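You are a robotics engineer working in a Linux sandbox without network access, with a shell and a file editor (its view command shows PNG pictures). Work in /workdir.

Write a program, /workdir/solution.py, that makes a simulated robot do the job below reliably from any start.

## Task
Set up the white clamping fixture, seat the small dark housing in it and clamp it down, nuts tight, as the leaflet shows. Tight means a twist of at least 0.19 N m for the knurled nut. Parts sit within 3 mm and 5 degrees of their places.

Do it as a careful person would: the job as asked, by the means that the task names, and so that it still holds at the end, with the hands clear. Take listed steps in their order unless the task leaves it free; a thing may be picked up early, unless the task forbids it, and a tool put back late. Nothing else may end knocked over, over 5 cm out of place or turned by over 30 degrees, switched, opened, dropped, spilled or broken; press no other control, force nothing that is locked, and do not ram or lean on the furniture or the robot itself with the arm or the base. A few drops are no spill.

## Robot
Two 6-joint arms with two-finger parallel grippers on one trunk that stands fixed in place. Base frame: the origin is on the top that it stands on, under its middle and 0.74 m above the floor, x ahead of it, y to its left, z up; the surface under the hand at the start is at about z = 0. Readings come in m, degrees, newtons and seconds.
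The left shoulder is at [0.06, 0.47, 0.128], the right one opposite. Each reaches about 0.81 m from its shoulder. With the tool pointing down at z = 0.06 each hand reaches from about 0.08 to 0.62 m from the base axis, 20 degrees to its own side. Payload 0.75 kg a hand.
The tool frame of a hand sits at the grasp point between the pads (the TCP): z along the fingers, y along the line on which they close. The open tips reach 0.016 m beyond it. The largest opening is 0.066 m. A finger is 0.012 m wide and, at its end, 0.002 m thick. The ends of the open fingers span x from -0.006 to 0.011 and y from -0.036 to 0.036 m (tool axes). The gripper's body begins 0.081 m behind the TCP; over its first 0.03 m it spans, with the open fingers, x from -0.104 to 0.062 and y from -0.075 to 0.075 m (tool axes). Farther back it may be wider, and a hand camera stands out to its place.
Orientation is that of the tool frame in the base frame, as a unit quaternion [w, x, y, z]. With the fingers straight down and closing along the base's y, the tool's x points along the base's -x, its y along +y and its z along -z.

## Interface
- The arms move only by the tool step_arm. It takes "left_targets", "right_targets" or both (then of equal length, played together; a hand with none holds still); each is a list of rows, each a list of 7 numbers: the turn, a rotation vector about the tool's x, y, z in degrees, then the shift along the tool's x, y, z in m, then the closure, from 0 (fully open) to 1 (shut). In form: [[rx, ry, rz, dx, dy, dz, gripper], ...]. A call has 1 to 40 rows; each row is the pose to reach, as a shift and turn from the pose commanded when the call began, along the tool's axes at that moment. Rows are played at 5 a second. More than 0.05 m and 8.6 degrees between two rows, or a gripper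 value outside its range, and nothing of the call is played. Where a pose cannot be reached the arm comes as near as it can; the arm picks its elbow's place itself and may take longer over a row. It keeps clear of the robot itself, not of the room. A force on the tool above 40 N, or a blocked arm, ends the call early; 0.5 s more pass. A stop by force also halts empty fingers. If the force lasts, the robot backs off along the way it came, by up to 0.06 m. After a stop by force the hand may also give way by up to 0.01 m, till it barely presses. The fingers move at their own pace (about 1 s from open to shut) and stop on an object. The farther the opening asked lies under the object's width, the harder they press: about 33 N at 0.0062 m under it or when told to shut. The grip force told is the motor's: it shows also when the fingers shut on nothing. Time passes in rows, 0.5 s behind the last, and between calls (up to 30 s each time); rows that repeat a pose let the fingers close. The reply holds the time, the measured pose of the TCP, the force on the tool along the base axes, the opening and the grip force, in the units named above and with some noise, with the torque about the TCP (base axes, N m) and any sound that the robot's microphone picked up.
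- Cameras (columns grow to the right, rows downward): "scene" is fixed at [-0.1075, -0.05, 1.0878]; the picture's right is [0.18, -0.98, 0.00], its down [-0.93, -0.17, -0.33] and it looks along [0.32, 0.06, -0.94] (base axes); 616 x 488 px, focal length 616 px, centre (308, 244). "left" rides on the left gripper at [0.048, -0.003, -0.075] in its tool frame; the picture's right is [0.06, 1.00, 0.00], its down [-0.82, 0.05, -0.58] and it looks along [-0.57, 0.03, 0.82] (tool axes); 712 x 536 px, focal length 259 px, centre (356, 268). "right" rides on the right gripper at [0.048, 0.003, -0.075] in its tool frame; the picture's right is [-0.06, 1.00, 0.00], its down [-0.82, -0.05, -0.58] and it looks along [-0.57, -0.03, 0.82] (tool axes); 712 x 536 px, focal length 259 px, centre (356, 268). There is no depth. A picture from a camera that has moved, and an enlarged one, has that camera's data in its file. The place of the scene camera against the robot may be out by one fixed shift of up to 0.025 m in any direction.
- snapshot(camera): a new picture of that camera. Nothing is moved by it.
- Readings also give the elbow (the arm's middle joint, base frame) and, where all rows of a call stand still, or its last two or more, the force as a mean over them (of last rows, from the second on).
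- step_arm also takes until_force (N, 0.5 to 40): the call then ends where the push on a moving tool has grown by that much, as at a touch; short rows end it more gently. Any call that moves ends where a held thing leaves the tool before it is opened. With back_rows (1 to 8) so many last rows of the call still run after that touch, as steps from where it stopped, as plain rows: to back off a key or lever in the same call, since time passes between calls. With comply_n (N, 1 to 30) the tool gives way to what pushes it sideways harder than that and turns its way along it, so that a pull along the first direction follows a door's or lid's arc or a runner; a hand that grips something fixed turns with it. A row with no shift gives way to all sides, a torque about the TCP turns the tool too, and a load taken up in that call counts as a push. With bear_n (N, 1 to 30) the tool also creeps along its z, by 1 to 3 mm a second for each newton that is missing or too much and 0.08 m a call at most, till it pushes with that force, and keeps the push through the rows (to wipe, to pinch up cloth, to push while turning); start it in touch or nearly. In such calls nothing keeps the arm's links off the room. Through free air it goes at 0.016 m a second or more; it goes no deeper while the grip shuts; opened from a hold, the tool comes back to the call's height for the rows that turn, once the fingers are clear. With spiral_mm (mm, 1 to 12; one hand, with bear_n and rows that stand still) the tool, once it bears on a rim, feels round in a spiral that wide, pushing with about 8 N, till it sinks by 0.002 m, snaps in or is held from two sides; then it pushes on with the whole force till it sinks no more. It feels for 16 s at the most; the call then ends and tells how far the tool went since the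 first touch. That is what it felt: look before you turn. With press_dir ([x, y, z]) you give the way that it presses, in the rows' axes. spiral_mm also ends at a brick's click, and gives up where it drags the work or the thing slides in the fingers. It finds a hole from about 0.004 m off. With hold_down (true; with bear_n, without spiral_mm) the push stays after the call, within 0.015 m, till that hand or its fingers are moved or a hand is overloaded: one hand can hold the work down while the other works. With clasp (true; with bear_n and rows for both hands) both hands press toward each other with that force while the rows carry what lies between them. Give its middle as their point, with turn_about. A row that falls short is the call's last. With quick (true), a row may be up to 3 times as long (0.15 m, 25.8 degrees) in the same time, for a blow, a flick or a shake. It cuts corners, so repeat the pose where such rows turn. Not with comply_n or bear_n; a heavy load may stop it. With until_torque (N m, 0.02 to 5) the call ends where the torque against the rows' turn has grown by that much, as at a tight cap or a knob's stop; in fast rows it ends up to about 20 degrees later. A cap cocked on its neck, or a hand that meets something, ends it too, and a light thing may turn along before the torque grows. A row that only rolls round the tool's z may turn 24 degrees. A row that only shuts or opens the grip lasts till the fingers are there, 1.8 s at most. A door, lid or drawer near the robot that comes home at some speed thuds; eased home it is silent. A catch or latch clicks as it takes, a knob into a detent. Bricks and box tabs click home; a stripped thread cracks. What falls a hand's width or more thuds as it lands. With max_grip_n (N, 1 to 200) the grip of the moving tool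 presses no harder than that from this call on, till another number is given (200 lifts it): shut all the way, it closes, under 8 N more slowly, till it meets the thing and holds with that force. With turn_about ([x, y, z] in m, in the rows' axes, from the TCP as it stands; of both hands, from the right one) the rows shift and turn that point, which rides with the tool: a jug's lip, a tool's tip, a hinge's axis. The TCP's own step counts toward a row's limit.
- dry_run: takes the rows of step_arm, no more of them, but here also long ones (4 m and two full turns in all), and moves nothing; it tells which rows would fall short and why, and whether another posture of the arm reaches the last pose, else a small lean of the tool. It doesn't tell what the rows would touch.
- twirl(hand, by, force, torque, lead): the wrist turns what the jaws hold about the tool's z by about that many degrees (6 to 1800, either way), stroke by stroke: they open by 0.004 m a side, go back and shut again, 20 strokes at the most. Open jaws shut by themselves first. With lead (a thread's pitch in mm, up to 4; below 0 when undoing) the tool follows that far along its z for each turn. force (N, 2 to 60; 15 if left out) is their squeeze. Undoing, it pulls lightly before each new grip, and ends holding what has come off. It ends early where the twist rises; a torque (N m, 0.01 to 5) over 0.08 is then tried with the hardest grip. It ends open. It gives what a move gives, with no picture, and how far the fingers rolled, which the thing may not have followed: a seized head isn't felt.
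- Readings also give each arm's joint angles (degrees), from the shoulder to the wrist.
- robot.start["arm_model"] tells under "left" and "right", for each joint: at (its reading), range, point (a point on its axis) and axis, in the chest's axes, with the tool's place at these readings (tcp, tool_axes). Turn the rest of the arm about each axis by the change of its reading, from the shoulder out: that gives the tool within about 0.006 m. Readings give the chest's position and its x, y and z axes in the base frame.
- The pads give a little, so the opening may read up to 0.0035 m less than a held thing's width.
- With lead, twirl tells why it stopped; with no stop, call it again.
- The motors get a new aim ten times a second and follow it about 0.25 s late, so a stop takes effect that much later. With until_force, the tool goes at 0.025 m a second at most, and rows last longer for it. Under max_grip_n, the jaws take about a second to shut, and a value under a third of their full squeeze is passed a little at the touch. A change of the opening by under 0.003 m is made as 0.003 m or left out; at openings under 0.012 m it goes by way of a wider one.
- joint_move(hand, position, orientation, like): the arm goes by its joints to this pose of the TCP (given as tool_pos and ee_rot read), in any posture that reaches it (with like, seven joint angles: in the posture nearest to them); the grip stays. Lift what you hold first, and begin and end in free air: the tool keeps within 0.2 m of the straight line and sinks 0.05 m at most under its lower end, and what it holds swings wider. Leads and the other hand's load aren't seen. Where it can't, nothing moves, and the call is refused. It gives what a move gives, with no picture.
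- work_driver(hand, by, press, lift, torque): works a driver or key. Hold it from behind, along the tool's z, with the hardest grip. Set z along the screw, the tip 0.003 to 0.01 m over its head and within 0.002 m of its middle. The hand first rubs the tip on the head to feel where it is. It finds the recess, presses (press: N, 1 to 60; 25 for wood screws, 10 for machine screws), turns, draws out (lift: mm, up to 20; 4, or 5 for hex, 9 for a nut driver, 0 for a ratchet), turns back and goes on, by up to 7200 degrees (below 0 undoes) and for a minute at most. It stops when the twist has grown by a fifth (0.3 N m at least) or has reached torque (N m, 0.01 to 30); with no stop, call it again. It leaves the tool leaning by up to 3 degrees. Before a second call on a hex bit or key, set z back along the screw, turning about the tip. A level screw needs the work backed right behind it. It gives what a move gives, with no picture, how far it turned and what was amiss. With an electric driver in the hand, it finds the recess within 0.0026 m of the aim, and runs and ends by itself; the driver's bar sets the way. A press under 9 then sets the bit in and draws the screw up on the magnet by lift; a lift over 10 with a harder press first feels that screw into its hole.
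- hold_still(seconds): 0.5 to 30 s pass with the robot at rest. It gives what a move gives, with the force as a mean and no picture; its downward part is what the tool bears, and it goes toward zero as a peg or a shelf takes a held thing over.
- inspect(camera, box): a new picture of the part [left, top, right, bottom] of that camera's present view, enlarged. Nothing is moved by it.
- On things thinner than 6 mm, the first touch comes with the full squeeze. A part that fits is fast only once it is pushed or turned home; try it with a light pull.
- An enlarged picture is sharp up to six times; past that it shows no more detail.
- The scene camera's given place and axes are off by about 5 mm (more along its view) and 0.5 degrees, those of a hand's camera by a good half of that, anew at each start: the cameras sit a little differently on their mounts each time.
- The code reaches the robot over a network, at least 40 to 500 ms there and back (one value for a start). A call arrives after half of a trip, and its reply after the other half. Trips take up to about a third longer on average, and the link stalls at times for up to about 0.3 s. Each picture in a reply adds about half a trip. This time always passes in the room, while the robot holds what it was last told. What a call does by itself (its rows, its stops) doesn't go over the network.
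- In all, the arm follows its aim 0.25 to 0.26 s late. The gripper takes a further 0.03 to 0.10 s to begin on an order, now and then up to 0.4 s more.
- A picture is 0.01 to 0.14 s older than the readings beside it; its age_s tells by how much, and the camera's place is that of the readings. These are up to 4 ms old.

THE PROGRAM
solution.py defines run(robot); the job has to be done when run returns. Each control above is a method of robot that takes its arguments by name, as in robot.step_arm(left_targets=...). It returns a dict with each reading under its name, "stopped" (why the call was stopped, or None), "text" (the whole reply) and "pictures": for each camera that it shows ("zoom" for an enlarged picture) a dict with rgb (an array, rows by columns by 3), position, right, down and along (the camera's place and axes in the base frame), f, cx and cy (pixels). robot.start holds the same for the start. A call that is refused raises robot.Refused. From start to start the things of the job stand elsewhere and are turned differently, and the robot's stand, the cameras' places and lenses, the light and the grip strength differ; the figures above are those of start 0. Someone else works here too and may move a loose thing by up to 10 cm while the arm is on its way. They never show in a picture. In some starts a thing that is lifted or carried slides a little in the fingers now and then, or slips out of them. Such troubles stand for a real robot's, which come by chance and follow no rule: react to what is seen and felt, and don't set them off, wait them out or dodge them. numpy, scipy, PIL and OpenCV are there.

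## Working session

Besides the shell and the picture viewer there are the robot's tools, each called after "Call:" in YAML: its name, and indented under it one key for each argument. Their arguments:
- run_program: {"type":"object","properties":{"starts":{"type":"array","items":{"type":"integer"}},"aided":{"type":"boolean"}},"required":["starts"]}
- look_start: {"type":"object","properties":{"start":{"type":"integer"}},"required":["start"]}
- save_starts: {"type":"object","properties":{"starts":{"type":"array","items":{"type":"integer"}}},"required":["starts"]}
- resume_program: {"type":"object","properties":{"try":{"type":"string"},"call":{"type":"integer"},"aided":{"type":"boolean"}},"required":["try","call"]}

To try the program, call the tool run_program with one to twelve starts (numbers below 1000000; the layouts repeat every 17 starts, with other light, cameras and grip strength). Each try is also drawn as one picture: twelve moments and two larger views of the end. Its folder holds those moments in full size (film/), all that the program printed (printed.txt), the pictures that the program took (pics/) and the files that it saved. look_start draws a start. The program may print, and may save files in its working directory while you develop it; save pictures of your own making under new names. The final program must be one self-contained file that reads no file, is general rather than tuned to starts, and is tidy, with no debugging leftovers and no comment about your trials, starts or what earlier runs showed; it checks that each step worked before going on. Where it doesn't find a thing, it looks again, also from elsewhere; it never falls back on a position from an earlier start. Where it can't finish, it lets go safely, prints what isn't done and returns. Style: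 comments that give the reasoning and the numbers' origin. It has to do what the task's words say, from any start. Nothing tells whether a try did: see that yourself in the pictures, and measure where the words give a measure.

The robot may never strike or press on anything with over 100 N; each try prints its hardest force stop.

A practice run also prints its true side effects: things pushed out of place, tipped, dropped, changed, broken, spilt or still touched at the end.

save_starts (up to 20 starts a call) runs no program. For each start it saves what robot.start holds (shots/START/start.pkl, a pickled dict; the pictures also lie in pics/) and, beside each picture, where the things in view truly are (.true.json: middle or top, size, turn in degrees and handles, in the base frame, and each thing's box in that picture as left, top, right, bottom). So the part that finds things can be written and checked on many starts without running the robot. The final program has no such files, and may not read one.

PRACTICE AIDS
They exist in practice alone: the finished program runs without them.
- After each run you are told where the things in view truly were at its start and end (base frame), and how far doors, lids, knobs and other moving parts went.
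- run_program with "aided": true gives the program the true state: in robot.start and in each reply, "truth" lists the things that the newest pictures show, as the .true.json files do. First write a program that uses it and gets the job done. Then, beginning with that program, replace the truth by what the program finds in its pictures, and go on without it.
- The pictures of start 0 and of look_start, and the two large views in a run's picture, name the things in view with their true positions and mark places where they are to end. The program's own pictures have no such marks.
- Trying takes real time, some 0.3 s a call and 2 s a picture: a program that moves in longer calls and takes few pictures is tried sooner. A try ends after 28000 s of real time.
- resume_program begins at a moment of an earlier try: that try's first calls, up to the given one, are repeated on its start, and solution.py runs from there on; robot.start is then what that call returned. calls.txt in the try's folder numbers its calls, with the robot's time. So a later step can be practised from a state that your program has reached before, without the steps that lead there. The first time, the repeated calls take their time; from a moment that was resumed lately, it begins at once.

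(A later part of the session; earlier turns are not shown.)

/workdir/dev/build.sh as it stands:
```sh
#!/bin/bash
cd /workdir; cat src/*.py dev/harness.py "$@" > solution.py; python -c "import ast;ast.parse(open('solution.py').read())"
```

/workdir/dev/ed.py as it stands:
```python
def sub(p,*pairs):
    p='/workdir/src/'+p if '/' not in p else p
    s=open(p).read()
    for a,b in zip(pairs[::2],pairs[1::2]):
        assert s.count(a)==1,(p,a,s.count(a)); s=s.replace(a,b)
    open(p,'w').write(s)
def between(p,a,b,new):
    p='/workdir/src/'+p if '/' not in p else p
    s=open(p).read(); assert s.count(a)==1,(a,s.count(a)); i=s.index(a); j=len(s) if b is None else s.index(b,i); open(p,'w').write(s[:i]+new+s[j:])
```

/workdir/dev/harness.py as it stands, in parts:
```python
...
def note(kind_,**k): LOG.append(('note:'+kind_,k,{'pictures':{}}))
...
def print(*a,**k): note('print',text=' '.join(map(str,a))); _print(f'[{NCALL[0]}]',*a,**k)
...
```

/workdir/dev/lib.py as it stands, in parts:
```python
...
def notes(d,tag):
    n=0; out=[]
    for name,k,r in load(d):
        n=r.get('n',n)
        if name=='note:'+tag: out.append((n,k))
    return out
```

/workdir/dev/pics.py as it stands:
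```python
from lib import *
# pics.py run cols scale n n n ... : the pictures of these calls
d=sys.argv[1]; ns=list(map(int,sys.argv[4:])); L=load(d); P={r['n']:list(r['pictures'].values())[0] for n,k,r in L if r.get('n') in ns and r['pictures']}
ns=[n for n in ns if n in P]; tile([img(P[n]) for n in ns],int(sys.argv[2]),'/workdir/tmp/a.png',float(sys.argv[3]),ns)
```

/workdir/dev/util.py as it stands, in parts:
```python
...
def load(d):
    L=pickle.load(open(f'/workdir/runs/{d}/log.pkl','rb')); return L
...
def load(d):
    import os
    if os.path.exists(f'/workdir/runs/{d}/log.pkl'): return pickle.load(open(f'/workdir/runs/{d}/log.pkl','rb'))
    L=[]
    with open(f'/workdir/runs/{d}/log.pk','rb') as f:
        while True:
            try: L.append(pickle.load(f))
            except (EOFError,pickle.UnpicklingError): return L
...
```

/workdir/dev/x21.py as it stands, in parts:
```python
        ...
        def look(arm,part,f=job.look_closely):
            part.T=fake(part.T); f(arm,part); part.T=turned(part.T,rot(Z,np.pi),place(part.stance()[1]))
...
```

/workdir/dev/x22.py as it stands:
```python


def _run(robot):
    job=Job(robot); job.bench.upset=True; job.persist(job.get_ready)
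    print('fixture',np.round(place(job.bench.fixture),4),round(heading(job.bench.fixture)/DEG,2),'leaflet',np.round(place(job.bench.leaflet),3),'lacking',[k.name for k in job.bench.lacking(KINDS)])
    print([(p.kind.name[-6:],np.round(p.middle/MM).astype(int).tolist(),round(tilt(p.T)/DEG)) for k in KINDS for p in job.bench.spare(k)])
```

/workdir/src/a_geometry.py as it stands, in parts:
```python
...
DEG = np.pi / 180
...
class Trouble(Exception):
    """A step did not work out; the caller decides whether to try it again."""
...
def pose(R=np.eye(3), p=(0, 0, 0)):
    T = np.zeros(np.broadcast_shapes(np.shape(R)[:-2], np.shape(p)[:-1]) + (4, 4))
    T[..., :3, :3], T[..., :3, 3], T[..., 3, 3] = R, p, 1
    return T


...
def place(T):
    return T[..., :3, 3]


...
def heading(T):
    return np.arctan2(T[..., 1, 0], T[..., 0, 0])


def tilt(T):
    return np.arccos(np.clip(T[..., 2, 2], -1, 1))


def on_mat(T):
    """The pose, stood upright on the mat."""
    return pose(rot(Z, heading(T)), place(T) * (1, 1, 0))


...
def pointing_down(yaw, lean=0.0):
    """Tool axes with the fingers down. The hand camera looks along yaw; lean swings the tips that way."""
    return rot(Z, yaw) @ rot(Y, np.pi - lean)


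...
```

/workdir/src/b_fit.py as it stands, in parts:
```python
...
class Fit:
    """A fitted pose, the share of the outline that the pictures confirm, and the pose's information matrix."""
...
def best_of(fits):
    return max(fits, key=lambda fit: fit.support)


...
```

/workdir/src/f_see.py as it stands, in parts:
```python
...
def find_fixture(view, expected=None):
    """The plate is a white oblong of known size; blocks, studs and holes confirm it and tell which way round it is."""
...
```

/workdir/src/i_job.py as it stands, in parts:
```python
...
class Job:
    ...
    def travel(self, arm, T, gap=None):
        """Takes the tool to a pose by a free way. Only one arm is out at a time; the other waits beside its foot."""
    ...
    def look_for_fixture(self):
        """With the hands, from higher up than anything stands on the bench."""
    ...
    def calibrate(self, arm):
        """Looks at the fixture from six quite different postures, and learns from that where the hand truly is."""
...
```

```bash
cd /workdir; cat src/d_arm.py src/e_room.py
```

```text
# ---------------------------------------------------------------- one arm

class Link:
    """The connection to the robot; keeps the newest readings."""

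    def __init__(self, robot):
        self.robot, self.state = robot, robot.start

    def call(self, name, **arguments):
        try:
            reply = getattr(self.robot, name)(**arguments)
        except self.robot.Refused as refusal:
            raise Trouble(f'{name} was refused: {refusal}') from None
        if 'left_tool_pos' in reply:
            self.state = reply
        return reply

    def picture(self, camera, box=None):
        if box is None:
            return self.call('snapshot', camera=camera)['pictures'][camera]
        return self.call('inspect', camera=camera, box=[int(round(v)) for v in box])['pictures']['zoom']


def camera_pose(picture):
    left, _, right = np.linalg.svd(np.c_[picture['right'], picture['down'], picture['along']])
    return pose(left @ right, picture['position'])


class Arm:
    """Kinematics, calibration and motion of one arm.

    Joint vectors are in rad, in the order waist, shoulder, elbow, roll, pitch, spin, with the left
    arm's mirrored joints counted like the right one's. Link sizes are those of arm_model.
    """
    UPPER = np.array([0.05955, 0, 0.3])
    FOREARM = 0.3
    HAND = 0.1997
    OPENING = 0.066
    TOUCH = 3.5  # N; at rest the joints' friction shows less than this in the upward force
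    BUMP = 14  # N; and less than this in any direction
    # Calibration: joint offsets, sag of shoulder and elbow per N m, turn and shift of the camera on its mount.
    SPREAD = np.r_[[2 * DEG] * 6, 0.03 * DEG, 0.15 * DEG, [0.3 * DEG] * 3, [3 * MM] * 3]

    def __init__(self, link, side):
        self.link, self.side = link, side
        self.outward = 1 if side == 'left' else -1
        self.sign = np.array([-1, 1, 1, -1, 1, -1]) if side == 'left' else np.ones(6)
        # A little inside the joints' ranges. The elbow is straight at 11 degrees, the wrist's axes line up at
        # pitch 0, and the robot won't turn a waist more than 77 degrees toward its trunk.
        self.low = np.array([-75.5 if side == 'left' else -120, -95, 20, -100, 15, -168]) * DEG
        self.high = np.array([120 if side == 'left' else 75.5, 68, 166, 100, 122, 168]) * DEG
        start = link.robot.start
        self.shoulder = np.round(np.array(start['arm_model'][side]['point'][1]) + start['chest position'], 3)
        self.aim = self.joints()
        self.aim_known = False
        self.closure = 0.0
        self.mount = inverse(self.chain(self.aim)[0]) @ camera_pose(start['pictures'][side])
        self.mount[:3, 3] = np.array([47.6, -2.9 * self.outward, -75.4]) * MM
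        self.lens = start['pictures'][side]
        self.calibration = np.zeros(len(self.SPREAD))
        self.tips_seen = None  # the point between the fingertips, in the camera's frame
        self.bias = np.zeros(6)
        self.part = None

    # -- kinematics

    def chain(self, q):
        """Tool pose, a point on each joint's axis, and the axes."""
        waist = rot(Z, q[..., 0])
        upper = waist @ rot(Y, q[..., 1])
        fore = upper @ rot(Y, q[..., 2])
        rolled = fore @ rot(Z, q[..., 3])
        tool = rolled @ rot(Y, q[..., 4]) @ rot(Z, q[..., 5])
        elbow = self.shoulder + upper @ self.UPPER
        wrist = elbow + self.FOREARM * fore[..., 2]
        return (pose(tool, wrist + self.HAND * tool[..., 2]), [self.shoulder, self.shoulder, elbow, wrist, wrist, wrist],
                [Z, waist[..., 1], waist[..., 1], fore[..., 2], rolled[..., 1], tool[..., 2]])

    def jacobian(self, q, point=(0, 0, 0)):
        """Turn of the tool and shift of a point on it, for each joint."""
        T, points, joint_axes = self.chain(q)
        return np.hstack([joint_axes, np.cross(joint_axes, apply(T, point) - points)]).T

    @staticmethod
    def weight(q):
        """The links' moments about shoulder and elbow, in N m."""
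        at_elbow = 3.5 * np.sin(q[..., 1] + q[..., 2])
        return at_elbow + 6.2 * np.sin(q[..., 1] + 11.2 * DEG), at_elbow

    def bend(self, q, calibration):
        """What the true joints differ from the readings: fixed offsets, and sag under the links' weight."""
        sag = np.zeros_like(q)
        sag[..., 1:3] = np.stack(self.weight(q), -1) * calibration[6:8]
        return calibration[:6] + sag

    def tool(self, q=None, calibration=None):
        """The true pose of the tool at the given readings, or now."""
        q = self.joints() if q is None else q
        return self.chain(q + self.bend(q, self.calibration if calibration is None else calibration))[0]

    def camera_on_tool(self, calibration=None):
        return nudged(self.mount, (self.calibration if calibration is None else calibration)[8:])

    def solve(self, T):
        """The readings at which the tool truly has this pose (elbow up). See ease for whether it can."""
        wrist = place(T) - self.HAND * T[..., :3, 2] - self.shoulder
        upper, crank = length(self.UPPER), np.arctan2(self.UPPER[0], self.UPPER[2])
        fold = np.arccos(np.clip((length(wrist) ** 2 - upper ** 2 - self.FOREARM ** 2) / (2 * upper * self.FOREARM), -1, 1))
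        waist = np.arctan2(wrist[..., 1], wrist[..., 0])
        shoulder = (np.arctan2(length(wrist[..., :2]), wrist[..., 2]) - crank
                    - np.arctan2(self.FOREARM * np.sin(fold), upper + self.FOREARM * np.cos(fold)))
        rest = (rot(Z, waist) @ rot(Y, shoulder + fold + crank)).swapaxes(-1, -2) @ axes(T)
        q = np.stack([waist, shoulder, fold + crank, np.arctan2(rest[..., 1, 2], rest[..., 0, 2]),
                      tilt(rest), np.arctan2(rest[..., 2, 1], -rest[..., 2, 0])], -1)
        return q - self.bend(q, self.calibration)

    def ease(self, q):
        """1 or more where all joints are comfortably far from their ends, below zero where the pose is out of reach."""
        return np.minimum((q - self.low) / [5, 8, 22, 12, 12, 15], (self.high - q) / [5, 6, 12, 12, 8, 15]).min(-1) / DEG

    def guarded(self, q, hand):
        """Whether the robot would refuse these readings because points of the hand come too near the arm's foot or the pole.

        The guard's sizes were mapped with dry_run. It goes by the readings, not by where the hand truly is.
        """
        points = apply(self.chain(q)[0], hand)
        x, y, z = np.moveaxis(points, -1, 0)
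        return ((length((points - self.shoulder)[..., :2]) < 0.117) & (z < 0.087)
                | (np.hypot(x, y) < 0.054) & (z < 0.07) | (np.hypot(x + 0.39 * z, y) < 0.046)).any(-1)

    def within(self, q):
        return np.clip(q, self.low - 0.5 * DEG, self.high + 0.5 * DEG)

    def stretch(self, T):
        """Readings for a stack of poses. To get to a place that is too far, the tool leans outward as much as it has to."""
        q = self.solve(T)
        far = q[:, 2] < self.low[2]
        if far.any():
            across = unit(np.cross(place(T[far]) - self.shoulder, Z))
            lean = np.zeros(far.sum())
            for step in 20 * DEG / 2 ** np.arange(10):
                q[far] = self.solve(pose(rot(across, lean) @ axes(T[far]), place(T[far])))
                lean = np.clip(lean + np.where(q[far, 2] < self.low[2], step, -step), 0, None)
        return self.within(q)

    def straight(self, T, start=None):
        """Joint readings along the straight line to a pose, as near as the joints' ranges allow."""
        start = self.tool() if start is None else start
        move = difference(T, start)
        count = 1 + int(max(length(move[3:]) / 0.01, length(move[:3]) / (3 * DEG)))
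        return self.stretch(nudged(start, np.outer(np.arange(1, count + 1) / count, move)))

    @staticmethod
    def swing(start, end):
        """Joint readings along the straight line in joint space."""
        return np.linspace(start, end, 2 + int((np.abs(end - start) * [3, 3, 2, 1, 1, 0.5]).max() / (4 * DEG)))[1:]

    # -- readings

    def read(self, name):
        return self.link.state[f'{self.side}_{name}']

    def joints(self):
        """The joint readings (0.1 degree steps), refined by the finer reading of the tool's place."""
        q = np.array(self.read('joint angles'))[[0, 1, 3, 4, 5, 6]] * self.sign * DEG
        told = pose(from_quaternion(self.read('ee_rot')), self.read('tool_pos'))
        weight = 1 / np.r_[[0.04 * DEG] * 3, [0.1 * MM] * 3]
        A = np.vstack([self.jacobian(q) * weight[:, None], np.eye(6) / (0.03 * DEG)])
        return q + np.linalg.lstsq(A, np.r_[difference(told, self.chain(q)[0]) * weight, np.zeros(6)], rcond=None)[0]

    @property
    def gap(self):
        return self.read('finger_gap')

    @property
    def twist(self):
        """The torque against a clockwise turn of the tool."""
        return -self.tool()[:3, 2] @ self.read('moment')

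    # -- motion

    def play(self, aims, gap=None, **options):
        """Plays joint aims, one a row, with the fingers asked to this gap, or one for each. Returns why it stopped, or None."""
        closures = np.full(len(aims), self.closure if gap is None else np.clip(1 - np.array(gap) / self.OPENING, 0, 1))
        aims = np.vstack([self.aim, aims])
        moves = difference(self.chain(aims[1:])[0], self.chain(aims[:-1])[0])
        # A row may go 0.05 m and 8.6 degrees, or 24 degrees if the wrist alone spins.
        pieces = np.where(np.diff(aims[:, :5], axis=0).any(1), np.maximum(length(moves[:, :3]) / (8 * DEG), length(moves[:, 3:]) / 0.046),
                          np.abs(np.diff(aims[:, 5])) / (23.5 * DEG)).astype(int) + 1
        aims = np.vstack([np.linspace(a, b, n + 1)[1:] for a, b, n in zip(aims, aims[1:], pieces)])
        closures = np.repeat(closures, pieces)
        for first in range(0, len(aims), 40):
            chunk = slice(first, first + 40)
            steps = inverse(self.chain(self.aim)[0]) @ self.chain(aims[chunk])[0]
            rows = np.c_[rotvec(axes(steps)) / DEG, place(steps), closures[chunk]].round(6)
            reply = self.link.call('step_arm', **{f'{self.side}_targets': rows.tolist()}, **options)
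            self.aim, self.closure = aims[chunk][-1], closures[chunk][-1]
            short = [str(text) for key, text in reply.items() if key.startswith(f'{self.side} hand')]
            if reply['stopped'] or short:
                self.lose_aim()
                return reply['stopped'] or short[0]
        return None

    def spun(self, angle):
        """The present aim with the wrist's spin at this angle."""
        return np.r_[self.aim[:5], angle]

    def lose_aim(self):
        """Rows count from the commanded pose. After a stop that pose is only known to be near the readings."""
        self.aim, self.aim_known, self.bias = self.joints(), False, np.zeros(6)

    def renew_aim(self):
        """In free air, joint_move gives the arm a commanded pose that is known exactly."""
        if not self.aim_known:
            T = self.chain(self.aim)[0]
            self.link.call('joint_move', hand=self.side, position=place(T).tolist(), orientation=to_quaternion(axes(T)))
            self.aim_known, self.bias = True, np.zeros(6)

    def droop(self, q):
        """The part of the links' weight that the motors leave to their springs, as an angle to aim higher by."""
        at_shoulder, at_elbow = self.weight(q)
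        droop = np.zeros_like(q)
        droop[..., 1], droop[..., 2] = 0.55 - 0.17 * at_shoulder - 0.16 * at_elbow, 1.19 - 0.49 * at_elbow
        return droop * DEG

    def band(self, q):
        """How far friction leaves each joint behind its aim. At waist and shoulder it grows with the arm's reach."""
        reach = length(self.chain(q)[1][3][..., :2] - self.shoulder[:2])
        return (np.array([0.16, 0.12, 0.45, 0.13, 0.11, 0.25]) + np.multiply.outer(reach, [0.3, 1.25, 0, 0, 0, 0])) * DEG

    def pace(self, path, step, turn):
        """Resamples a joint path into rows of at most this length and turn, slowing toward both ends."""
        poses = self.chain(path)[0]
        moves = difference(poses[1:], poses[:-1])
        run = np.r_[0, np.cumsum(np.maximum(length(moves[:, 3:]) / step, length(moves[:, :3]) / turn) + 1e-9)]
        speeds = np.ones(1)
        while speeds.sum() < run[-1]:
            k = np.arange(len(speeds) + 1)
            speeds = np.minimum(1, np.minimum(0.5 * (k + 1), 0.15 * 2.0 ** np.minimum(k[::-1], 5)))
        at = np.cumsum(speeds) / speeds.sum() * run[-1]
        return np.array([np.interp(at, run, joint) for joint in path.T]).T

    def follow(self, path, step=0.035, turn=6.5 * DEG, gap=None, free=True):
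        """Moves through these joint readings, each aim leading by the joint's lag. Returns why it stopped, or None.

        free: nothing is touched on the way, so what is left over at the end can be learnt from.
        """
        start = anchor = self.joints()
        rows = self.pace(np.vstack([start, path]), step, turn)
        way, travel, lead, aims = np.zeros(6), np.zeros(6), self.aim - start, []
        for q, band, droop in zip(rows, self.band(rows), self.droop(rows)):
            moving = np.abs(q - anchor) > 0.04 * DEG
            travel = np.where(moving, np.where(np.sign(q - anchor) == way, travel, 0) + np.abs(q - anchor), travel)
            way = np.where(moving, np.sign(q - anchor), way)
            anchor = np.where(moving, q, anchor)
            lead = np.where(way != 0, self.bias + droop + way * band, lead)
            aims.append(np.clip(q + lead, self.low - 1.3 * DEG, self.high + 1.3 * DEG))
        # An aim that stays ahead makes its joint creep on, so most of that lead is taken back on arrival.
        stopped = self.play(aims + [aims[-1], aims[-1] - 0.7 * way * band], gap)
        if free and not stopped:
            missed = np.clip(rows[-1] - self.joints(), -DEG, DEG)
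            note('lag', side=self.side, lead=self.aim - self.joints(), held=self.part and self.part.kind.name, q=rows[-1], missed=missed, way=way, travel=travel, bias=self.bias, band=band, known=self.aim_known, step=step)  # DEV
            self.bias = self.bias + 0.6 * missed * (travel > 0.5 * DEG)
        return stopped

    def line(self, T, step=0.02, **options):
        return self.follow(self.straight(T), step, **options)

    def lower(self, point, z, tolerance):
        """Lowers a point of the tool by a few mm to this level, or till it meets something.

        Waist and elbow rest, as their friction would throw it off its line. Where the shoulder stops short with
        nothing under the tool, its aim is put further ahead.
        """
        T, moving = self.tool(), [1, 3, 4, 5]
        T = raised(T, z - apply(T, point)[2])
        for _ in range(4):
            q = self.joints()
            for _ in range(2):
                error = np.r_[difference(T, self.tool(q))[2], apply(T, point) - apply(self.tool(q), point)]
                q[moving] += np.linalg.solve(self.jacobian(q, point)[2:, moving], error)
            if self.ease(q) < 0 or length(difference(self.tool(q), T)[:3]) > 4 * DEG:
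                q = self.straight(T)[-1]
            stopped = self.follow([q], 0.004, free=False)
            note('lower', short=(apply(self.tool(), point)[2] - z) / MM, F=self.read('contact_force')[2])  # DEV
            if stopped or apply(self.tool(), point)[2] < z + tolerance or self.read('contact_force')[2] > self.TOUCH:
                return stopped
            self.bias[1] += min((q - self.joints())[1], 0.35 * DEG)
        return None

    def trim(self, T, point, tolerance):
        """Brings a point of the tool over where it is at pose T. The wrist alone does it: its friction costs least."""
        for _ in range(5):
            q = self.joints()
            error = np.r_[difference(T, self.tool(q))[2], (apply(T, point) - apply(self.tool(q), point))[:2]]
            note('trim', error=error)  # DEV
            if length(error[1:]) < tolerance and abs(error[0]) < tolerance / 0.04:
                break
            scale = np.array([0.04, 1, 1])  # a turn counts as much as it moves the end of a strap
            A = np.vstack([self.jacobian(q, point)[2:5, 3:] * scale[:, None], 0.008 * np.eye(3)])
            q[3:] += np.clip(np.linalg.lstsq(A, np.r_[error * scale, 0, 0, 0], rcond=None)[0], -2 * DEG, 2 * DEG)
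            if self.follow([self.within(q)], free=False) or length(self.read('contact_force')) > self.BUMP:
                break
            self.bias[3:] += 0.5 * np.clip(q - self.joints(), -0.4 * DEG, 0.4 * DEG)[3:]

    def grip(self, gap):
        return self.play([self.aim], gap)


# ---------------------------------------------------------------- room to move

def hand_points(gap):
    """Points on the hand's lower surfaces (tool frame), close enough that no stud slips between them."""
    def face(xs, ys, z, spacing=7):
        return box(*[np.linspace(a, b, 1 + int(np.ceil((b - a) / spacing))) for a, b in (xs, ys)], [z])

    body = [face((-20, 33), (-76, 76), -73),  # the fingers' rail, and its sides
            *[face((x, x), (-76, 76), z) for x in (-20, 33) for z in (-88, -102)], *[face((-20, 33), (y, y), -102) for y in (-76, 76)],
            face((33, 63), (-8, 8), -75), face((63, 63), (-8, 8), -96),  # the hand camera
            face((-110, -27), (-24, 24), -103), face((-110, -110), (-24, 24), -143, 16),  # the box on the other side
            ring(36, -140, n=8), ring(40, -200, n=8)]  # the wrist
    finger = [face((-1.5 - 0.24 * up, 8.5 + 0.24 * up), (0, 1.5 + 0.29 * up), 16 - up, 9) for up in (0, 5, 12, 22, 35, 50)]
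    finger = np.vstack(finger + [face((-20, 28.5), (3, 28), -46, 9)]) + (0, gap / MM / 2, 0)
    return np.vstack(body + [finger, finger * (1, -1, 1)]) * MM


class Relief:
    """A map of how high things stand on the bench; tells how much room an arm has."""
    CELL = 2 * MM
    CORNER = np.array([-0.2, -0.8])
    SIZE = (500, 800)
    MARGINS = np.array([0, 2, 4, 6, 10, 16]) * MM

    def __init__(self, things):
        top = np.zeros(self.SIZE, np.float32)
        for shape, T in things:
            for (corners, _), faces in zip(shape.solids, shape.faces):
                corners, planes = apply(T, corners), faces @ inverse(T)
                cells = self.cells(corners)
                first, last = cells.min(0), cells.max(0) + 1
                inside = np.zeros(last - first, np.uint8)
                cv2.fillConvexPoly(inside, cv2.convexHull((cells - first)[:, ::-1].astype(np.int32)), 1)
                under = np.argwhere(inside) + first
                roofs = planes[planes[:, 2] > 0.1]
                heights = (-((self.CORNER + under * self.CELL) @ roofs[:, :2].T + roofs[:, 3]) / roofs[:, 2]).min(1)
                np.maximum.at(top, tuple(under.T), np.minimum(heights, corners[:, 2].max()))
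        self.maps = [cv2.dilate(top, cv2.getStructuringElement(cv2.MORPH_ELLIPSE, (1 + 2 * round(margin / self.CELL),) * 2))
                     for margin in self.MARGINS]

    @classmethod
    def cells(cls, points):
        return np.clip(np.rint((points[..., :2] - cls.CORNER) / cls.CELL).astype(int), 0, np.array(cls.SIZE) - 1)

    def height(self, point):
        return float(self.maps[0][tuple(self.cells(point))])

    def room(self, arm, q, gap, load=None):
        """For each posture, how far the arm and its load stay from everything (16 mm at most); -1 mm if they touch.

        The fingertips need room only to their sides: they are meant to come down to what a part lies on.
        """
        T, (shoulder, _, elbow, wrist, *_), _ = arm.chain(q + arm.bend(q, arm.calibration))
        own = hand_points(gap)
        upright = np.clip((0.01 - own[:, 2]) / 0.03, 0, 1)
        # Upper arm and forearm are some 60 mm thick; their undersides are what could touch.
        share = np.linspace(0, 1, 16)[:, None]
        links = np.concatenate([(shoulder + share * (elbow - shoulder)[:, None])[:, 8:],
                                elbow[:, None] + share * (wrist - elbow)[:, None]], 1)
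        across = 0.022 * unit(np.cross(Z, wrist - shoulder))[:, None]
        points = [apply(T, own)] + [links + k * across - 0.035 * Z for k in (-1, 0, 1)]
        points = np.concatenate(points + ([apply(T, load)] if load is not None else []), 1)
        upright = np.r_[upright, np.ones(points.shape[1] - len(own))]
        rows, columns = np.moveaxis(self.cells(points), -1, 0)
        cells, heights = rows * self.SIZE[1] + columns, points[..., 2] + (1 - upright) * 1.5 * MM
        room, clear = np.full(len(q), -MM), np.flatnonzero(~arm.guarded(q, own[::3]))
        for margin, top in zip(self.MARGINS, self.maps):
            clear = clear[(heights[clear] - margin * upright >= top.take(cells[clear])).all(1)]
            room[clear] = margin
        return room

    def route(self, arm, end):
        """A joint path to these readings: straight up, across and straight down, no higher than it has to be."""
        start = arm.joints()
        A, B = arm.tool(start), arm.tool(end)
        load = None if arm.part is None else apply(arm.part.held, arm.part.kind.shape.skin)
        gap = max(arm.gap, (1 - arm.closure) * arm.OPENING)
        wanted = self.room(arm, np.array([start, end]), gap, load)
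        best, lowest = None, min(A[2, 3], B[2, 3])
        if apart(A, B) > 0.1:
            lowest = max(lowest, 0.085)  # over any small part that the pictures have missed
        for pull, rise in itertools.product((1, 0.8, 0.6), np.arange(0, 0.36, 0.03)):
            level = lowest + rise
            up, down = (np.vstack([q, arm.straight(raised(T, level - T[2, 3]), T)]) if level > T[2, 3] else q[None]
                        for q, T in ((start, A), (end, B)))
            middle = arm.tool((up[-1] + down[-1]) / 2)
            middle = arm.within(arm.solve(shifted(middle, (pull - 1) * (place(middle) - arm.shoulder) * (1, 1, 0))))
            across = np.vstack([arm.swing(up[-1], middle), arm.swing(middle, down[-1])])
            path = np.vstack([up, across, down[::-1]])
            # Near its two ends the path can't have more room than the ends themselves have.
            tips = place(arm.tool(path))
            need = np.minimum(self.MARGINS[-1], np.minimum(*[room + 0.25 * np.maximum(length((tips - place(T))[:, :2]) - 0.01, 0)
                                                           for room, T in zip(wanted, (A, B))]))
            lack = (need - self.room(arm, path, gap, load)).max()
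            if best is None or lack < best[0]:
                best = lack, path, self.room(arm, path, gap, load).min()
            if lack <= 3 * MM:
                break
        if best[2] < min(wanted.min(), 2 * MM):
            raise Trouble('no free way for the arm')
        return best[1]
```

```bash
cd /workdir/dev; python - <<'E'
from lib import *
for n,k in notes('031_start1006','survey')[:3]: print(n,round(k['support'],2),np.round(place(k['T']),3),round(heading(k['T'])/DEG),round(tilt(k['T'])/DEG,1))
for n,k in notes('031_start1001','survey')[:3]: print(n,round(k['support'],2),np.round(place(k['T']),3),round(heading(k['T'])/DEG),round(tilt(k['T'])/DEG,1))
L=load('031_start1006'); print([(r.get('n'),n) for n,k,r in L if not n.startswith('note')][:16])
E
python pics.py 031_start1006 2 0.9 6 8
```

```text
8 0.7 [ 0.391 -0.22   0.003] -177 0.9
15 0.71 [ 0.392 -0.221  0.003] -177 1.0
22 0.7 [ 0.392 -0.22   0.003] -177 0.9
8 0.9 [ 0.367 -0.077  0.003] -3 2.2
35 0.9 [ 0.363 -0.047 -0.006] 0 0.1
[(None, 'start'), (1, 'joint_move'), (2, 'step_arm'), (3, 'inspect'), (4, 'joint_move'), (5, 'step_arm'), (6, 'inspect'), (7, 'step_arm'), (8, 'snapshot'), (9, 'step_arm'), (10, 'step_arm'), (11, 'step_arm'), (12, 'inspect'), (13, 'inspect'), (14, 'step_arm'), (15, 'snapshot')]
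```

View /workdir/tmp/a.png

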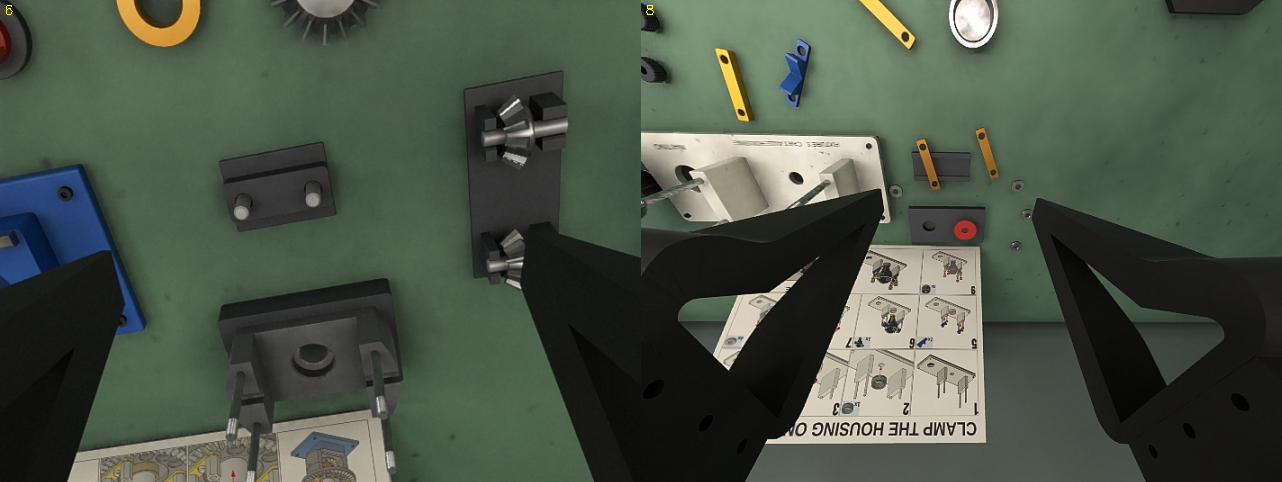

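```bash
cd /workdir/dev; grep -n "def best_of" -A4 ../src/*.py; cat > e_tmp.py <<'E'
from ed import *
between('i_job.py','    def look_for_fixture(self):','    def calibrate(self, arm):','''    def look_for_fixture(self):
        """With the hands, from higher up than anything stands on the bench. Seen in part, it may fit the wrong way round."""
        best = Fit(pose())
        for side, arm in itertools.product((0.18, 0.06, 0.3), self.bench.arms):
            self.travel(arm, pose(pointing_down(0), (0.28, arm.outward * side, 0.3)))
            fit = find_fixture(self.bench.look(arm))
            note('survey', support=fit.support, T=fit.T)  # DEV
            best = best_of([best, fit]) if fit.points > 150 else best
            if best.support > 0.85:
                break
        if best.support < 0.65:
            raise Trouble('the fixture is not to be seen')
        self.bench.fixture = on_mat(best.T)

''')
E
python e_tmp.py; cd ..; dev/build.sh dev/x22.py; cat src/a_geometry.py src/b_fit.py
```

```text
../src/b_fit.py:188:def best_of(fits):
../src/b_fit.py-189-    return max(fits, key=lambda fit: fit.support)
../src/b_fit.py-190-
../src/b_fit.py-191-
../src/b_fit.py-192-def fit_shape(shape, view, guess, spread, reaches, expected=None):
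import collections
import functools
import itertools

import cv2
import numpy as np
from scipy.optimize import least_squares
from scipy.spatial import ConvexHull

MM = 1e-3
DEG = np.pi / 180
X, Y, Z = np.eye(3)


class Trouble(Exception):
    """A step did not work out; the caller decides whether to try it again."""


class Slip(Trouble):
    """The part has fallen out of the hand."""


# ---------------------------------------------------------------- geometry
# Poses are 4 x 4 matrices. These helpers also take whole stacks of them.

def length(v):
    return np.linalg.norm(v, axis=-1)


def unit(v):
    return np.asarray(v, float) / np.maximum(length(v), 1e-12)[..., None]


def wrap(angle, period=2 * np.pi):
    return (angle + period / 2) % period - period / 2


def rot(axis, angle):
    K = np.cross(np.eye(3), np.asarray(axis, float)[..., None, :])
    angle = np.asarray(angle, float)[..., None, None]
    return np.eye(3) + np.sin(angle) * K + (1 - np.cos(angle)) * K @ K


def rotvec(R):
    if R.ndim > 2:
        return np.array([rotvec(one) for one in R]).reshape(*R.shape[:-1])
    skew = np.array([R[2, 1] - R[1, 2], R[0, 2] - R[2, 0], R[1, 0] - R[0, 1]]) / 2
    sine, cosine = length(skew), (np.trace(R) - 1) / 2
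    if sine < 1e-6:
        return skew if cosine > 0 else cv2.Rodrigues(np.array(R))[0].ravel()
    return skew * np.arctan2(sine, cosine) / sine


def from_quaternion(q):
    return rot(unit(q[1:]), 2 * np.arctan2(length(q[1:]), q[0]))


def to_quaternion(R):
    v = rotvec(R)
    return [float(np.cos(length(v) / 2)), *map(float, unit(v) * np.sin(length(v) / 2))]


def pose(R=np.eye(3), p=(0, 0, 0)):
    T = np.zeros(np.broadcast_shapes(np.shape(R)[:-2], np.shape(p)[:-1]) + (4, 4))
    T[..., :3, :3], T[..., :3, 3], T[..., 3, 3] = R, p, 1
    return T


def axes(T):
    return T[..., :3, :3]


def place(T):
    return T[..., :3, 3]


def inverse(T):
    back = axes(T).swapaxes(-1, -2)
    return pose(back, -(back @ place(T)[..., None])[..., 0])


def apply(T, points):
    points = np.asarray(points, float)
    return points @ axes(T).swapaxes(-1, -2) + (place(T) if points.ndim == 1 else place(T)[..., None, :])


def shifted(T, shift):
    return pose(axes(T), place(T) + shift)


def raised(T, height):
    return shifted(T, np.multiply.outer(height, Z))


def turned(T, R, about):
    return pose(R, about) @ shifted(T, -about)


def difference(A, B):
    """Turn and shift, in the outer frame's axes, that lead from pose B to pose A."""
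    return np.concatenate([rotvec(axes(A) @ axes(B).swapaxes(-1, -2)), place(A) - place(B)], -1)


def nudged(T, change):
    turn = change[..., :3]
    return pose(rot(unit(turn), length(turn)) @ axes(T), place(T) + change[..., 3:])


def heading(T):
    return np.arctan2(T[..., 1, 0], T[..., 0, 0])


def tilt(T):
    return np.arccos(np.clip(T[..., 2, 2], -1, 1))


def on_mat(T):
    """The pose, stood upright on the mat."""
    return pose(rot(Z, heading(T)), place(T) * (1, 1, 0))


def apart(A, B):
    """Distance of two poses as seen from above."""
    return length(place(A)[..., :2] - place(B)[..., :2])


def pointing_down(yaw, lean=0.0):
    """Tool axes with the fingers down. The hand camera looks along yaw; lean swings the tips that way."""
    return rot(Z, yaw) @ rot(Y, np.pi - lean)


def pointing(direction, yaw):
    """Tool axes with the fingers along a direction, reached from pointing down by the shortest turn."""
    return rot(unit(np.cross(-Z, direction)), np.arccos(-unit(direction)[2])) @ pointing_down(yaw)


def at_level(outline, z):
    return np.c_[outline, np.full(len(outline), z)]


def ring(radius, z, centre=(0, 0), n=32):
    a = np.arange(n) * 2 * np.pi / n
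    return at_level(np.c_[np.cos(a), np.sin(a)] * radius + centre, z)


def rounded_box(half_x, half_y, radius, z, centre=(0, 0)):
    a = (np.arange(4)[:, None] + np.linspace(0, 1, 4)).ravel() * np.pi / 2
    corners = np.repeat([(1, 1), (-1, 1), (-1, -1), (1, -1)], 4, axis=0) * (half_x - radius, half_y - radius)
    return at_level(corners + radius * np.c_[np.cos(a), np.sin(a)] + centre, z)


def slab(half_x, half_y, radius, zs, centre=(0, 0)):
    return np.vstack([rounded_box(half_x, half_y, radius, z, centre) for z in zs])


def lathe(profile, centre=(0, 0), n=32):
    return np.vstack([ring(r, z, centre, n) for r, z in profile])


def box(xs, ys, zs):
    return np.array(list(itertools.product(xs, ys, zs)), float)

# ---------------------------------------------------------------- shapes and their fit to pictures

class Shape:
    """A rigid thing in its own frame, given in mm.

    solids: (corners of a convex piece, contrast). rims: (closed line, side it is seen from, contrast).
    Contrast says how the edge looks from inside to outside: BRIGHT, DARK, ANY or the thing's own
    COLOUR; an UNSEEN solid only hides and blocks.
    """
    BRIGHT, DARK, ANY, COLOUR, UNSEEN = range(5)

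    def __init__(self, solids, rims=(), colour=None):
        self.solids = [(corners * MM, contrast) for corners, contrast in solids]
        self.rims = [(line * MM, np.array(side, float), contrast) for line, side, contrast in rims]
        self.faces = [np.unique(ConvexHull(corners).equations.round(7), axis=0) for corners, _ in self.solids]
        self.corners = np.vstack([corners for corners, _ in self.solids])
        self.colour = colour

    def skin(self):
        """Points all over the surface, some 6 mm apart."""
        points = []
        for corners, _ in self.solids:
            for triangle in corners[ConvexHull(corners).simplices]:
                n = 1 + int(length(triangle - np.roll(triangle, 1, 0)).max() / (4 * MM))
                points.append(np.array([(i, j, n - i - j) for i in range(n + 1) for j in range(n + 1 - i)]) @ triangle / n)
        points = np.vstack(points)
        return points[np.unique(np.rint(points / (6 * MM)), axis=0, return_index=True)[1]]

    def hides(self, points, eye, margin=-0.3 * MM):
        """Which lines of sight from the points to the eye (own frame) pass through a solid."""
        hidden = np.zeros(len(points), bool)
        way = eye - points
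        for faces in self.faces:
            slope = way @ faces[:, :3].T
            with np.errstate(divide='ignore', invalid='ignore'):
                reach = (margin - points @ faces[:, :3].T - faces[:, 3]) / slope
            hidden |= np.where(slope < 0, reach, 0).max(1) < np.where(slope >= 0, reach, 1).min(1, initial=1)
        return hidden

    def outlines(self, view, T):
        """The closed lines that the camera can see: number, points, pixels and contrast."""
        for number, (corners, contrast) in enumerate(self.solids):
            pixels, depth = view.project(apply(T, corners))
            if contrast != Shape.UNSEEN and depth.min() > 0.01:
                order = cv2.convexHull(pixels.astype(np.float32), returnPoints=False)[:, 0]
                yield number, corners[order], pixels[order], contrast
        eye = apply(inverse(T), view.eye)
        for number, (line, side, contrast) in enumerate(self.rims, len(self.solids)):
            pixels, depth = view.project(apply(T, line))
            if depth.min() > 0.01 and (eye - line[0]) @ side > 0:
                way = 1 if cv2.contourArea(pixels.astype(np.float32), oriented=True) > 0 else -1
                yield number, line[::way], pixels[::way], contrast

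    def edge_points(self, view, T, spacing):
        """Visible points on the edges: place (own frame), pixel, outward normal in the picture, contrast, line's number."""
        found = [(np.zeros((0, 3)), np.zeros((0, 2)), np.zeros((0, 2), int))]
        for number, line, pixels, contrast in self.outlines(view, T):
            sides = np.roll(pixels, -1, 0) - pixels
            lengths = np.linalg.norm(sides, axis=1) + 1e-9
            run = np.r_[0, np.cumsum(lengths)]
            count = int(np.clip(run[-1] / spacing, 12, 1500))
            at = (np.arange(count) + 0.5) * run[-1] / count
            k = np.searchsorted(run, at) - 1
            share = ((at - run[k]) / lengths[k])[:, None]
            found.append((line[k] + share * (np.roll(line, -1, 0) - line)[k],
                          np.c_[sides[k, 1], -sides[k, 0]] / lengths[k, None], np.tile((contrast, number), (count, 1))))
        points, normals, labels = map(np.concatenate, zip(*found))
        pixels, _ = view.project(apply(T, points))
        keep = view.shows(pixels)
        keep[keep] = ~self.hides(points[keep], apply(inverse(T), view.eye))
        return points[keep], pixels[keep], normals[keep], *labels[keep].T

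    def silhouette(self, view, T):
        mask = np.zeros(view.size[::-1], np.uint8)
        for corners, _ in self.solids:
            pixels, depth = view.project(apply(T, corners))
            if (depth > 0.01).sum() >= 3:
                hull = cv2.convexHull(np.clip(pixels[depth > 0.01], -1e4, 1e4).astype(np.float32))
                cv2.fillConvexPoly(mask, np.round(hull * 16).astype(np.int32), 1, shift=4)
        return mask


class View:
    """A picture with the pose of its camera (x right, y down, z along the view)."""

    # Each colour as a test on log(red / green) and log(blue / green), counted from the mat's own values,
    # which cancels the camera's colour cast. Above zero is that colour.
    COLOURS = {'blue': lambda r, b: b - 0.45,
               'amber': lambda r, b: np.minimum(-b - 0.25, r),
               'red': lambda r, b: np.minimum(r - 0.85, b + 0.4),
               'mat': lambda r, b: 3 * (0.14 - np.hypot(r, b))}

    def __init__(self, picture, T, mat=(0, 0)):
        self.mat = mat
        self.rgb = np.asarray(picture['rgb'])
        self.smooth = cv2.GaussianBlur(self.rgb.astype(np.float32), (0, 0), 0.6)
        self.size = self.rgb.shape[1::-1]
        self.f = picture['f']
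        self.centre = np.array([picture['cx'], picture['cy']]) - 0.5  # arrays count from a pixel's middle
        self.T = T
        self.blind = np.zeros(self.rgb.shape[:2], np.uint8)
        self.colours = {}

    @property
    def eye(self):
        return self.T[:3, 3]

    def chroma(self):
        logs = np.log(self.smooth + 4)  # the 4 keeps the grain of black areas from looking coloured
        return logs[..., 0] - logs[..., 1] - self.mat[0], logs[..., 2] - logs[..., 1] - self.mat[1]

    def colour(self, name):
        """From 0 to 1, how surely each pixel has this colour."""
        if name not in self.colours:
            self.colours[name] = np.clip(0.5 + 3 * self.COLOURS[name](*self.chroma()), 0, 1).astype(np.float32)
        return self.colours[name]

    def project(self, points):
        local = (np.atleast_2d(points) - self.eye) @ self.T[:3, :3]
        return self.centre + self.f * local[:, :2] / np.maximum(local[:, 2:], 1e-3), local[:, 2]

    def pixels_for(self, sizes, point):
        """How many pixels these sizes (mm) take up at a point; at least two."""
        return np.maximum(2, np.rint(np.array(sizes) * MM * self.f / max(self.project(point)[1][0], 0.03))).astype(int)

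    def window(self, point, width):
        """The box to enlarge so that this width round a point is seen; the pictures stay sharp up to six times."""
        (middle,), (depth,) = self.project(point)
        half = np.array(self.size) / 2 * np.clip(width * self.f / max(depth, 0.03) / self.size[1], 1 / 6, 1)
        middle = np.clip(middle, half, self.size - half)
        return [*(middle - half), *(middle + half)]

    def on_level(self, pixels, z):
        """Where the lines of sight through the pixels meet the level z."""
        flat = (np.atleast_2d(pixels) - self.centre) / self.f
        rays = np.c_[flat, np.ones(len(flat))] @ self.T[:3, :3].T
        return self.eye + rays * (z - self.eye[2]) / np.minimum(rays[:, 2:], -1e-3)

    def shows(self, pixels):
        inside = np.all((pixels > 3) & (pixels < np.array(self.size) - 4), axis=1)
        column, row = np.round(pixels[inside]).astype(int).T
        inside[inside] = self.blind[row, column] == 0
        return inside

    def ignore(self, shape, T, margin=3):
        self.blind |= cv2.dilate(shape.silhouette(self, T), np.ones((2 * int(margin) + 1,) * 2, np.uint8))

    def find_edges(self, pixels, normals, contrasts, colour, reach):
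        """For each point, the offset along its normal of the best fitting edge, and its quality (0 to 1)."""
        steps = np.arange(-reach - 2.5, reach + 2.51, 0.5)
        along = np.c_[-normals[:, 1], normals[:, 0]]
        lines = pixels[:, None] + steps[None, :, None] * normals[:, None]

        def profile(image):
            return sum(cv2.remap(image, (lines + k * along[:, None]).astype(np.float32), None, cv2.INTER_LINEAR,
                                 borderMode=cv2.BORDER_REPLICATE) for k in (-1, 0, 1)) / 3

        values = profile(self.smooth)
        change = values[:, 4:-2] - values[:, 2:-4]
        slope = np.linalg.norm(change, axis=2)
        inner = slope[:, 1:-1]
        falls = change.sum(2)[:, 1:-1] < 0
        kind = contrasts[:, None]
        # A slope of 20 grey levels a pixel is well above the grain; stronger edges count little more.
        quality = inner / (inner + 10) * np.where(kind == Shape.BRIGHT, falls, np.where(kind == Shape.DARK, ~falls, 1))
        if colour:
            own = profile(self.colour(colour))
            fits = np.where(kind == Shape.COLOUR, own[:, :-8] - own[:, 8:], 1)
            quality = quality * np.clip(0.25 + 1.5 * fits, 0.1, 1)
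        quality = quality * ((inner > slope[:, :-2]) & (inner >= slope[:, 2:]))
        offsets = steps[4:-4]
        best = (quality * np.exp(-0.3 * (offsets / reach) ** 2)).argmax(1)
        rows = np.arange(len(pixels))
        before, peak, after = (slope[rows, best + k] for k in range(3))
        fine = np.clip(0.5 * (before - after) / np.minimum(before - 2 * peak + after, -1e-6), -1, 1)
        return offsets[best] + 0.5 * fine, quality[rows, best]


class Fit:
    """A fitted pose, the share of the outline that the pictures confirm, and the pose's information matrix."""

    def __init__(self, T, support=0.0, points=0, information=None):
        self.T, self.support, self.points, self.information = T, support, points, information


def best_of(fits):
    return max(fits, key=lambda fit: fit.support)


def fit_shape(shape, view, guess, spread, reaches, expected=None):
    """Moves the shape till its edges lie on those of the picture.

    spread: how far turn (rad) and shift (m) may differ from the expected pose, axis by axis, or a covariance.
    reaches: how many pixels to search to either side, round by round.
    By the light, a chamfer shows as part of a thing or of its surroundings. So each closed line may also swell
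    or shrink by some 0.3 mm, which would otherwise be taken for a change of distance.
    """
    T = guess
    expected = guess if expected is None else expected
    spread = np.asarray(spread, float)
    swell = np.zeros(len(shape.solids) + len(shape.rims))
    stiffness = np.eye(6 + len(swell)) / (0.1 * MM) ** 2
    stiffness[:6, :6] = np.linalg.inv(spread) if spread.ndim == 2 else np.diag(spread ** -2.0)
    for reach in reaches:
        points, pixels, normals, contrasts, lines = shape.edge_points(view, T, 4)
        if len(points) < 10:
            return Fit(T)
        points = apply(T, points)
        local = (points - view.eye) @ view.T[:3, :3]
        scale = view.f / local[:, 2:]
        pull = np.c_[normals, -(normals * local[:, :2]).sum(1) / local[:, 2]] * scale @ view.T[:3, :3].T
        J = np.c_[np.cross(points - T[:3, 3], pull), pull, np.eye(len(swell))[lines] * scale]
        offsets, quality = view.find_edges(pixels + normals * scale * swell[lines, None], normals, contrasts, shape.colour, reach)
        back, change = np.r_[difference(expected, T), -swell], np.zeros(J.shape[1])
        for k in range(7):
            weight = quality ** 2 / (1 + ((offsets - J @ change) / max(reach * 0.7 ** k, reach / 4, 0.6)) ** 2) ** 2
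            # Neighbouring points share their errors, so each counts as a measurement good to about a pixel.
            information = J.T @ (J * weight[:, None])
            change = np.linalg.solve(information + stiffness, J.T @ (weight * offsets) + stiffness @ back)
        T, swell = nudged(T, change[:6]), np.clip(swell + change[6:], -0.5 * MM, 0.5 * MM)
    confirmed = (quality > 0.3) & (np.abs(offsets - J @ change) < max(1.0, reach / 2))
    shared = information[:6, 6:] @ np.linalg.solve((information + stiffness)[6:, 6:], information[6:, :6])
    return Fit(T, confirmed.mean(), len(offsets), information[:6, :6] - shared)
```

Call:
run_program:
  starts: [1006]
  aided: true

```text
start 1006: the program ran to its end; ended at 140 s after 47 calls; force stops 0; side effects: none; picture: runs/032_start1006/film.png
truly, at the start (base frame, m): locating cup middle [0.174, 0.196, 0.015], turned 34.0 degrees; nose pad middle [0.45, 0.195, 0.024], turned -90.0 degrees; small axle housing middle [0.374, -0.298, 0.06], turned -33.0 degrees; brass packing piece middle [0.342, 0.136, 0.011], turned -75.0 degrees; vee saddle middle [0.23, -0.028, 0.012], turned -122.0 degrees; clamp bar middle [0.172, 0.095, 0.006], turned 141.0 degrees; brass packing piece middle [0.325, 0.226, 0.003], turned -68.0 degrees; vee saddle middle [0.111, 0.291, 0.012], turned 19.0 degrees; clamp bar middle [0.245, -0.11, 0.006], turned -98.0 degrees; thick washer middle [0.376, 0.282, 0.003], turned 111.0 degrees; thick washer middle [0.499, 0.297, 0.003], turned -152.0 degrees; thick washer middle [0.387, 0.077, 0.003], turned 4.0 degrees; thick washer middle [0.429, 0.307, 0.003], turned -132.0 degrees; knurled nut middle [0.229, -0.204, 0.01], turned 18.0 degrees; knurled nut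 middle [0.179, -0.18, 0.01], turned 179.0 degrees; knurled nut middle [0.212, -0.316, 0.01], turned 67.0 degrees
truly, at the end (base frame, m): locating cup middle [0.174, 0.196, 0.015], turned 34.0 degrees; nose pad middle [0.45, 0.195, 0.024], turned -90.0 degrees; small axle housing middle [0.374, -0.298, 0.06], turned -33.0 degrees; brass packing piece middle [0.342, 0.136, 0.011], turned -75.0 degrees; vee saddle middle [0.23, -0.028, 0.012], turned -122.0 degrees; clamp bar middle [0.172, 0.095, 0.006], turned 141.0 degrees; brass packing piece middle [0.325, 0.226, 0.003], turned -68.0 degrees; vee saddle middle [0.111, 0.291, 0.012], turned 19.0 degrees; clamp bar middle [0.245, -0.11, 0.006], turned -98.0 degrees; thick washer middle [0.376, 0.282, 0.003], turned 111.0 degrees; thick washer middle [0.499, 0.297, 0.003], turned -152.0 degrees; thick washer middle [0.387, 0.077, 0.003], turned 4.0 degrees; thick washer middle [0.429, 0.307, 0.003], turned -132.0 degrees; knurled nut middle [0.229, -0.204, 0.01], turned 18.0 degrees; knurled nut middle [0.179, -0.18, 0.01], turned 179.0 degrees; knurled nut middle [0.212, -0.316, 0.01], turned 67.0 degrees
[47] fixture [ 0.3687 -0.0582  0.    ] 0.21 leaflet [ 0.127  0.074 -0.001] lacking []
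[47] [('ng cup', [172, 198, 14], 0), ('se pad', [448, 198, 24], 0), (' piece', [323, 229, 3], 0), (' piece', [339, 139, 11], 0), ('saddle', [229, -25, 12], 0), ('saddle', [109, 293, 12], 0), ('ousing', [372, -293, 62], 0), ('mp bar', [244, -108, 6], 0), ('mp bar', [171, 97, 6], 0), ('washer', [385, 80, 3], 0), ('washer', [373, 284, 3], 0), ('washer', [425, 309, 3], 0), ('washer', [495, 300, 3], 0), ('ed nut', [179, -178, 10], 0), ('ed nut', [92, -115, 10], 0), ('ed nut', [228, -202, 10], 0), ('ed nut', [212, -313, 10], 0)]
```

```bash
cd /workdir; mkdir -p old; cp -r src old/src_033; dev/build.sh
```

```text
(no output)
```

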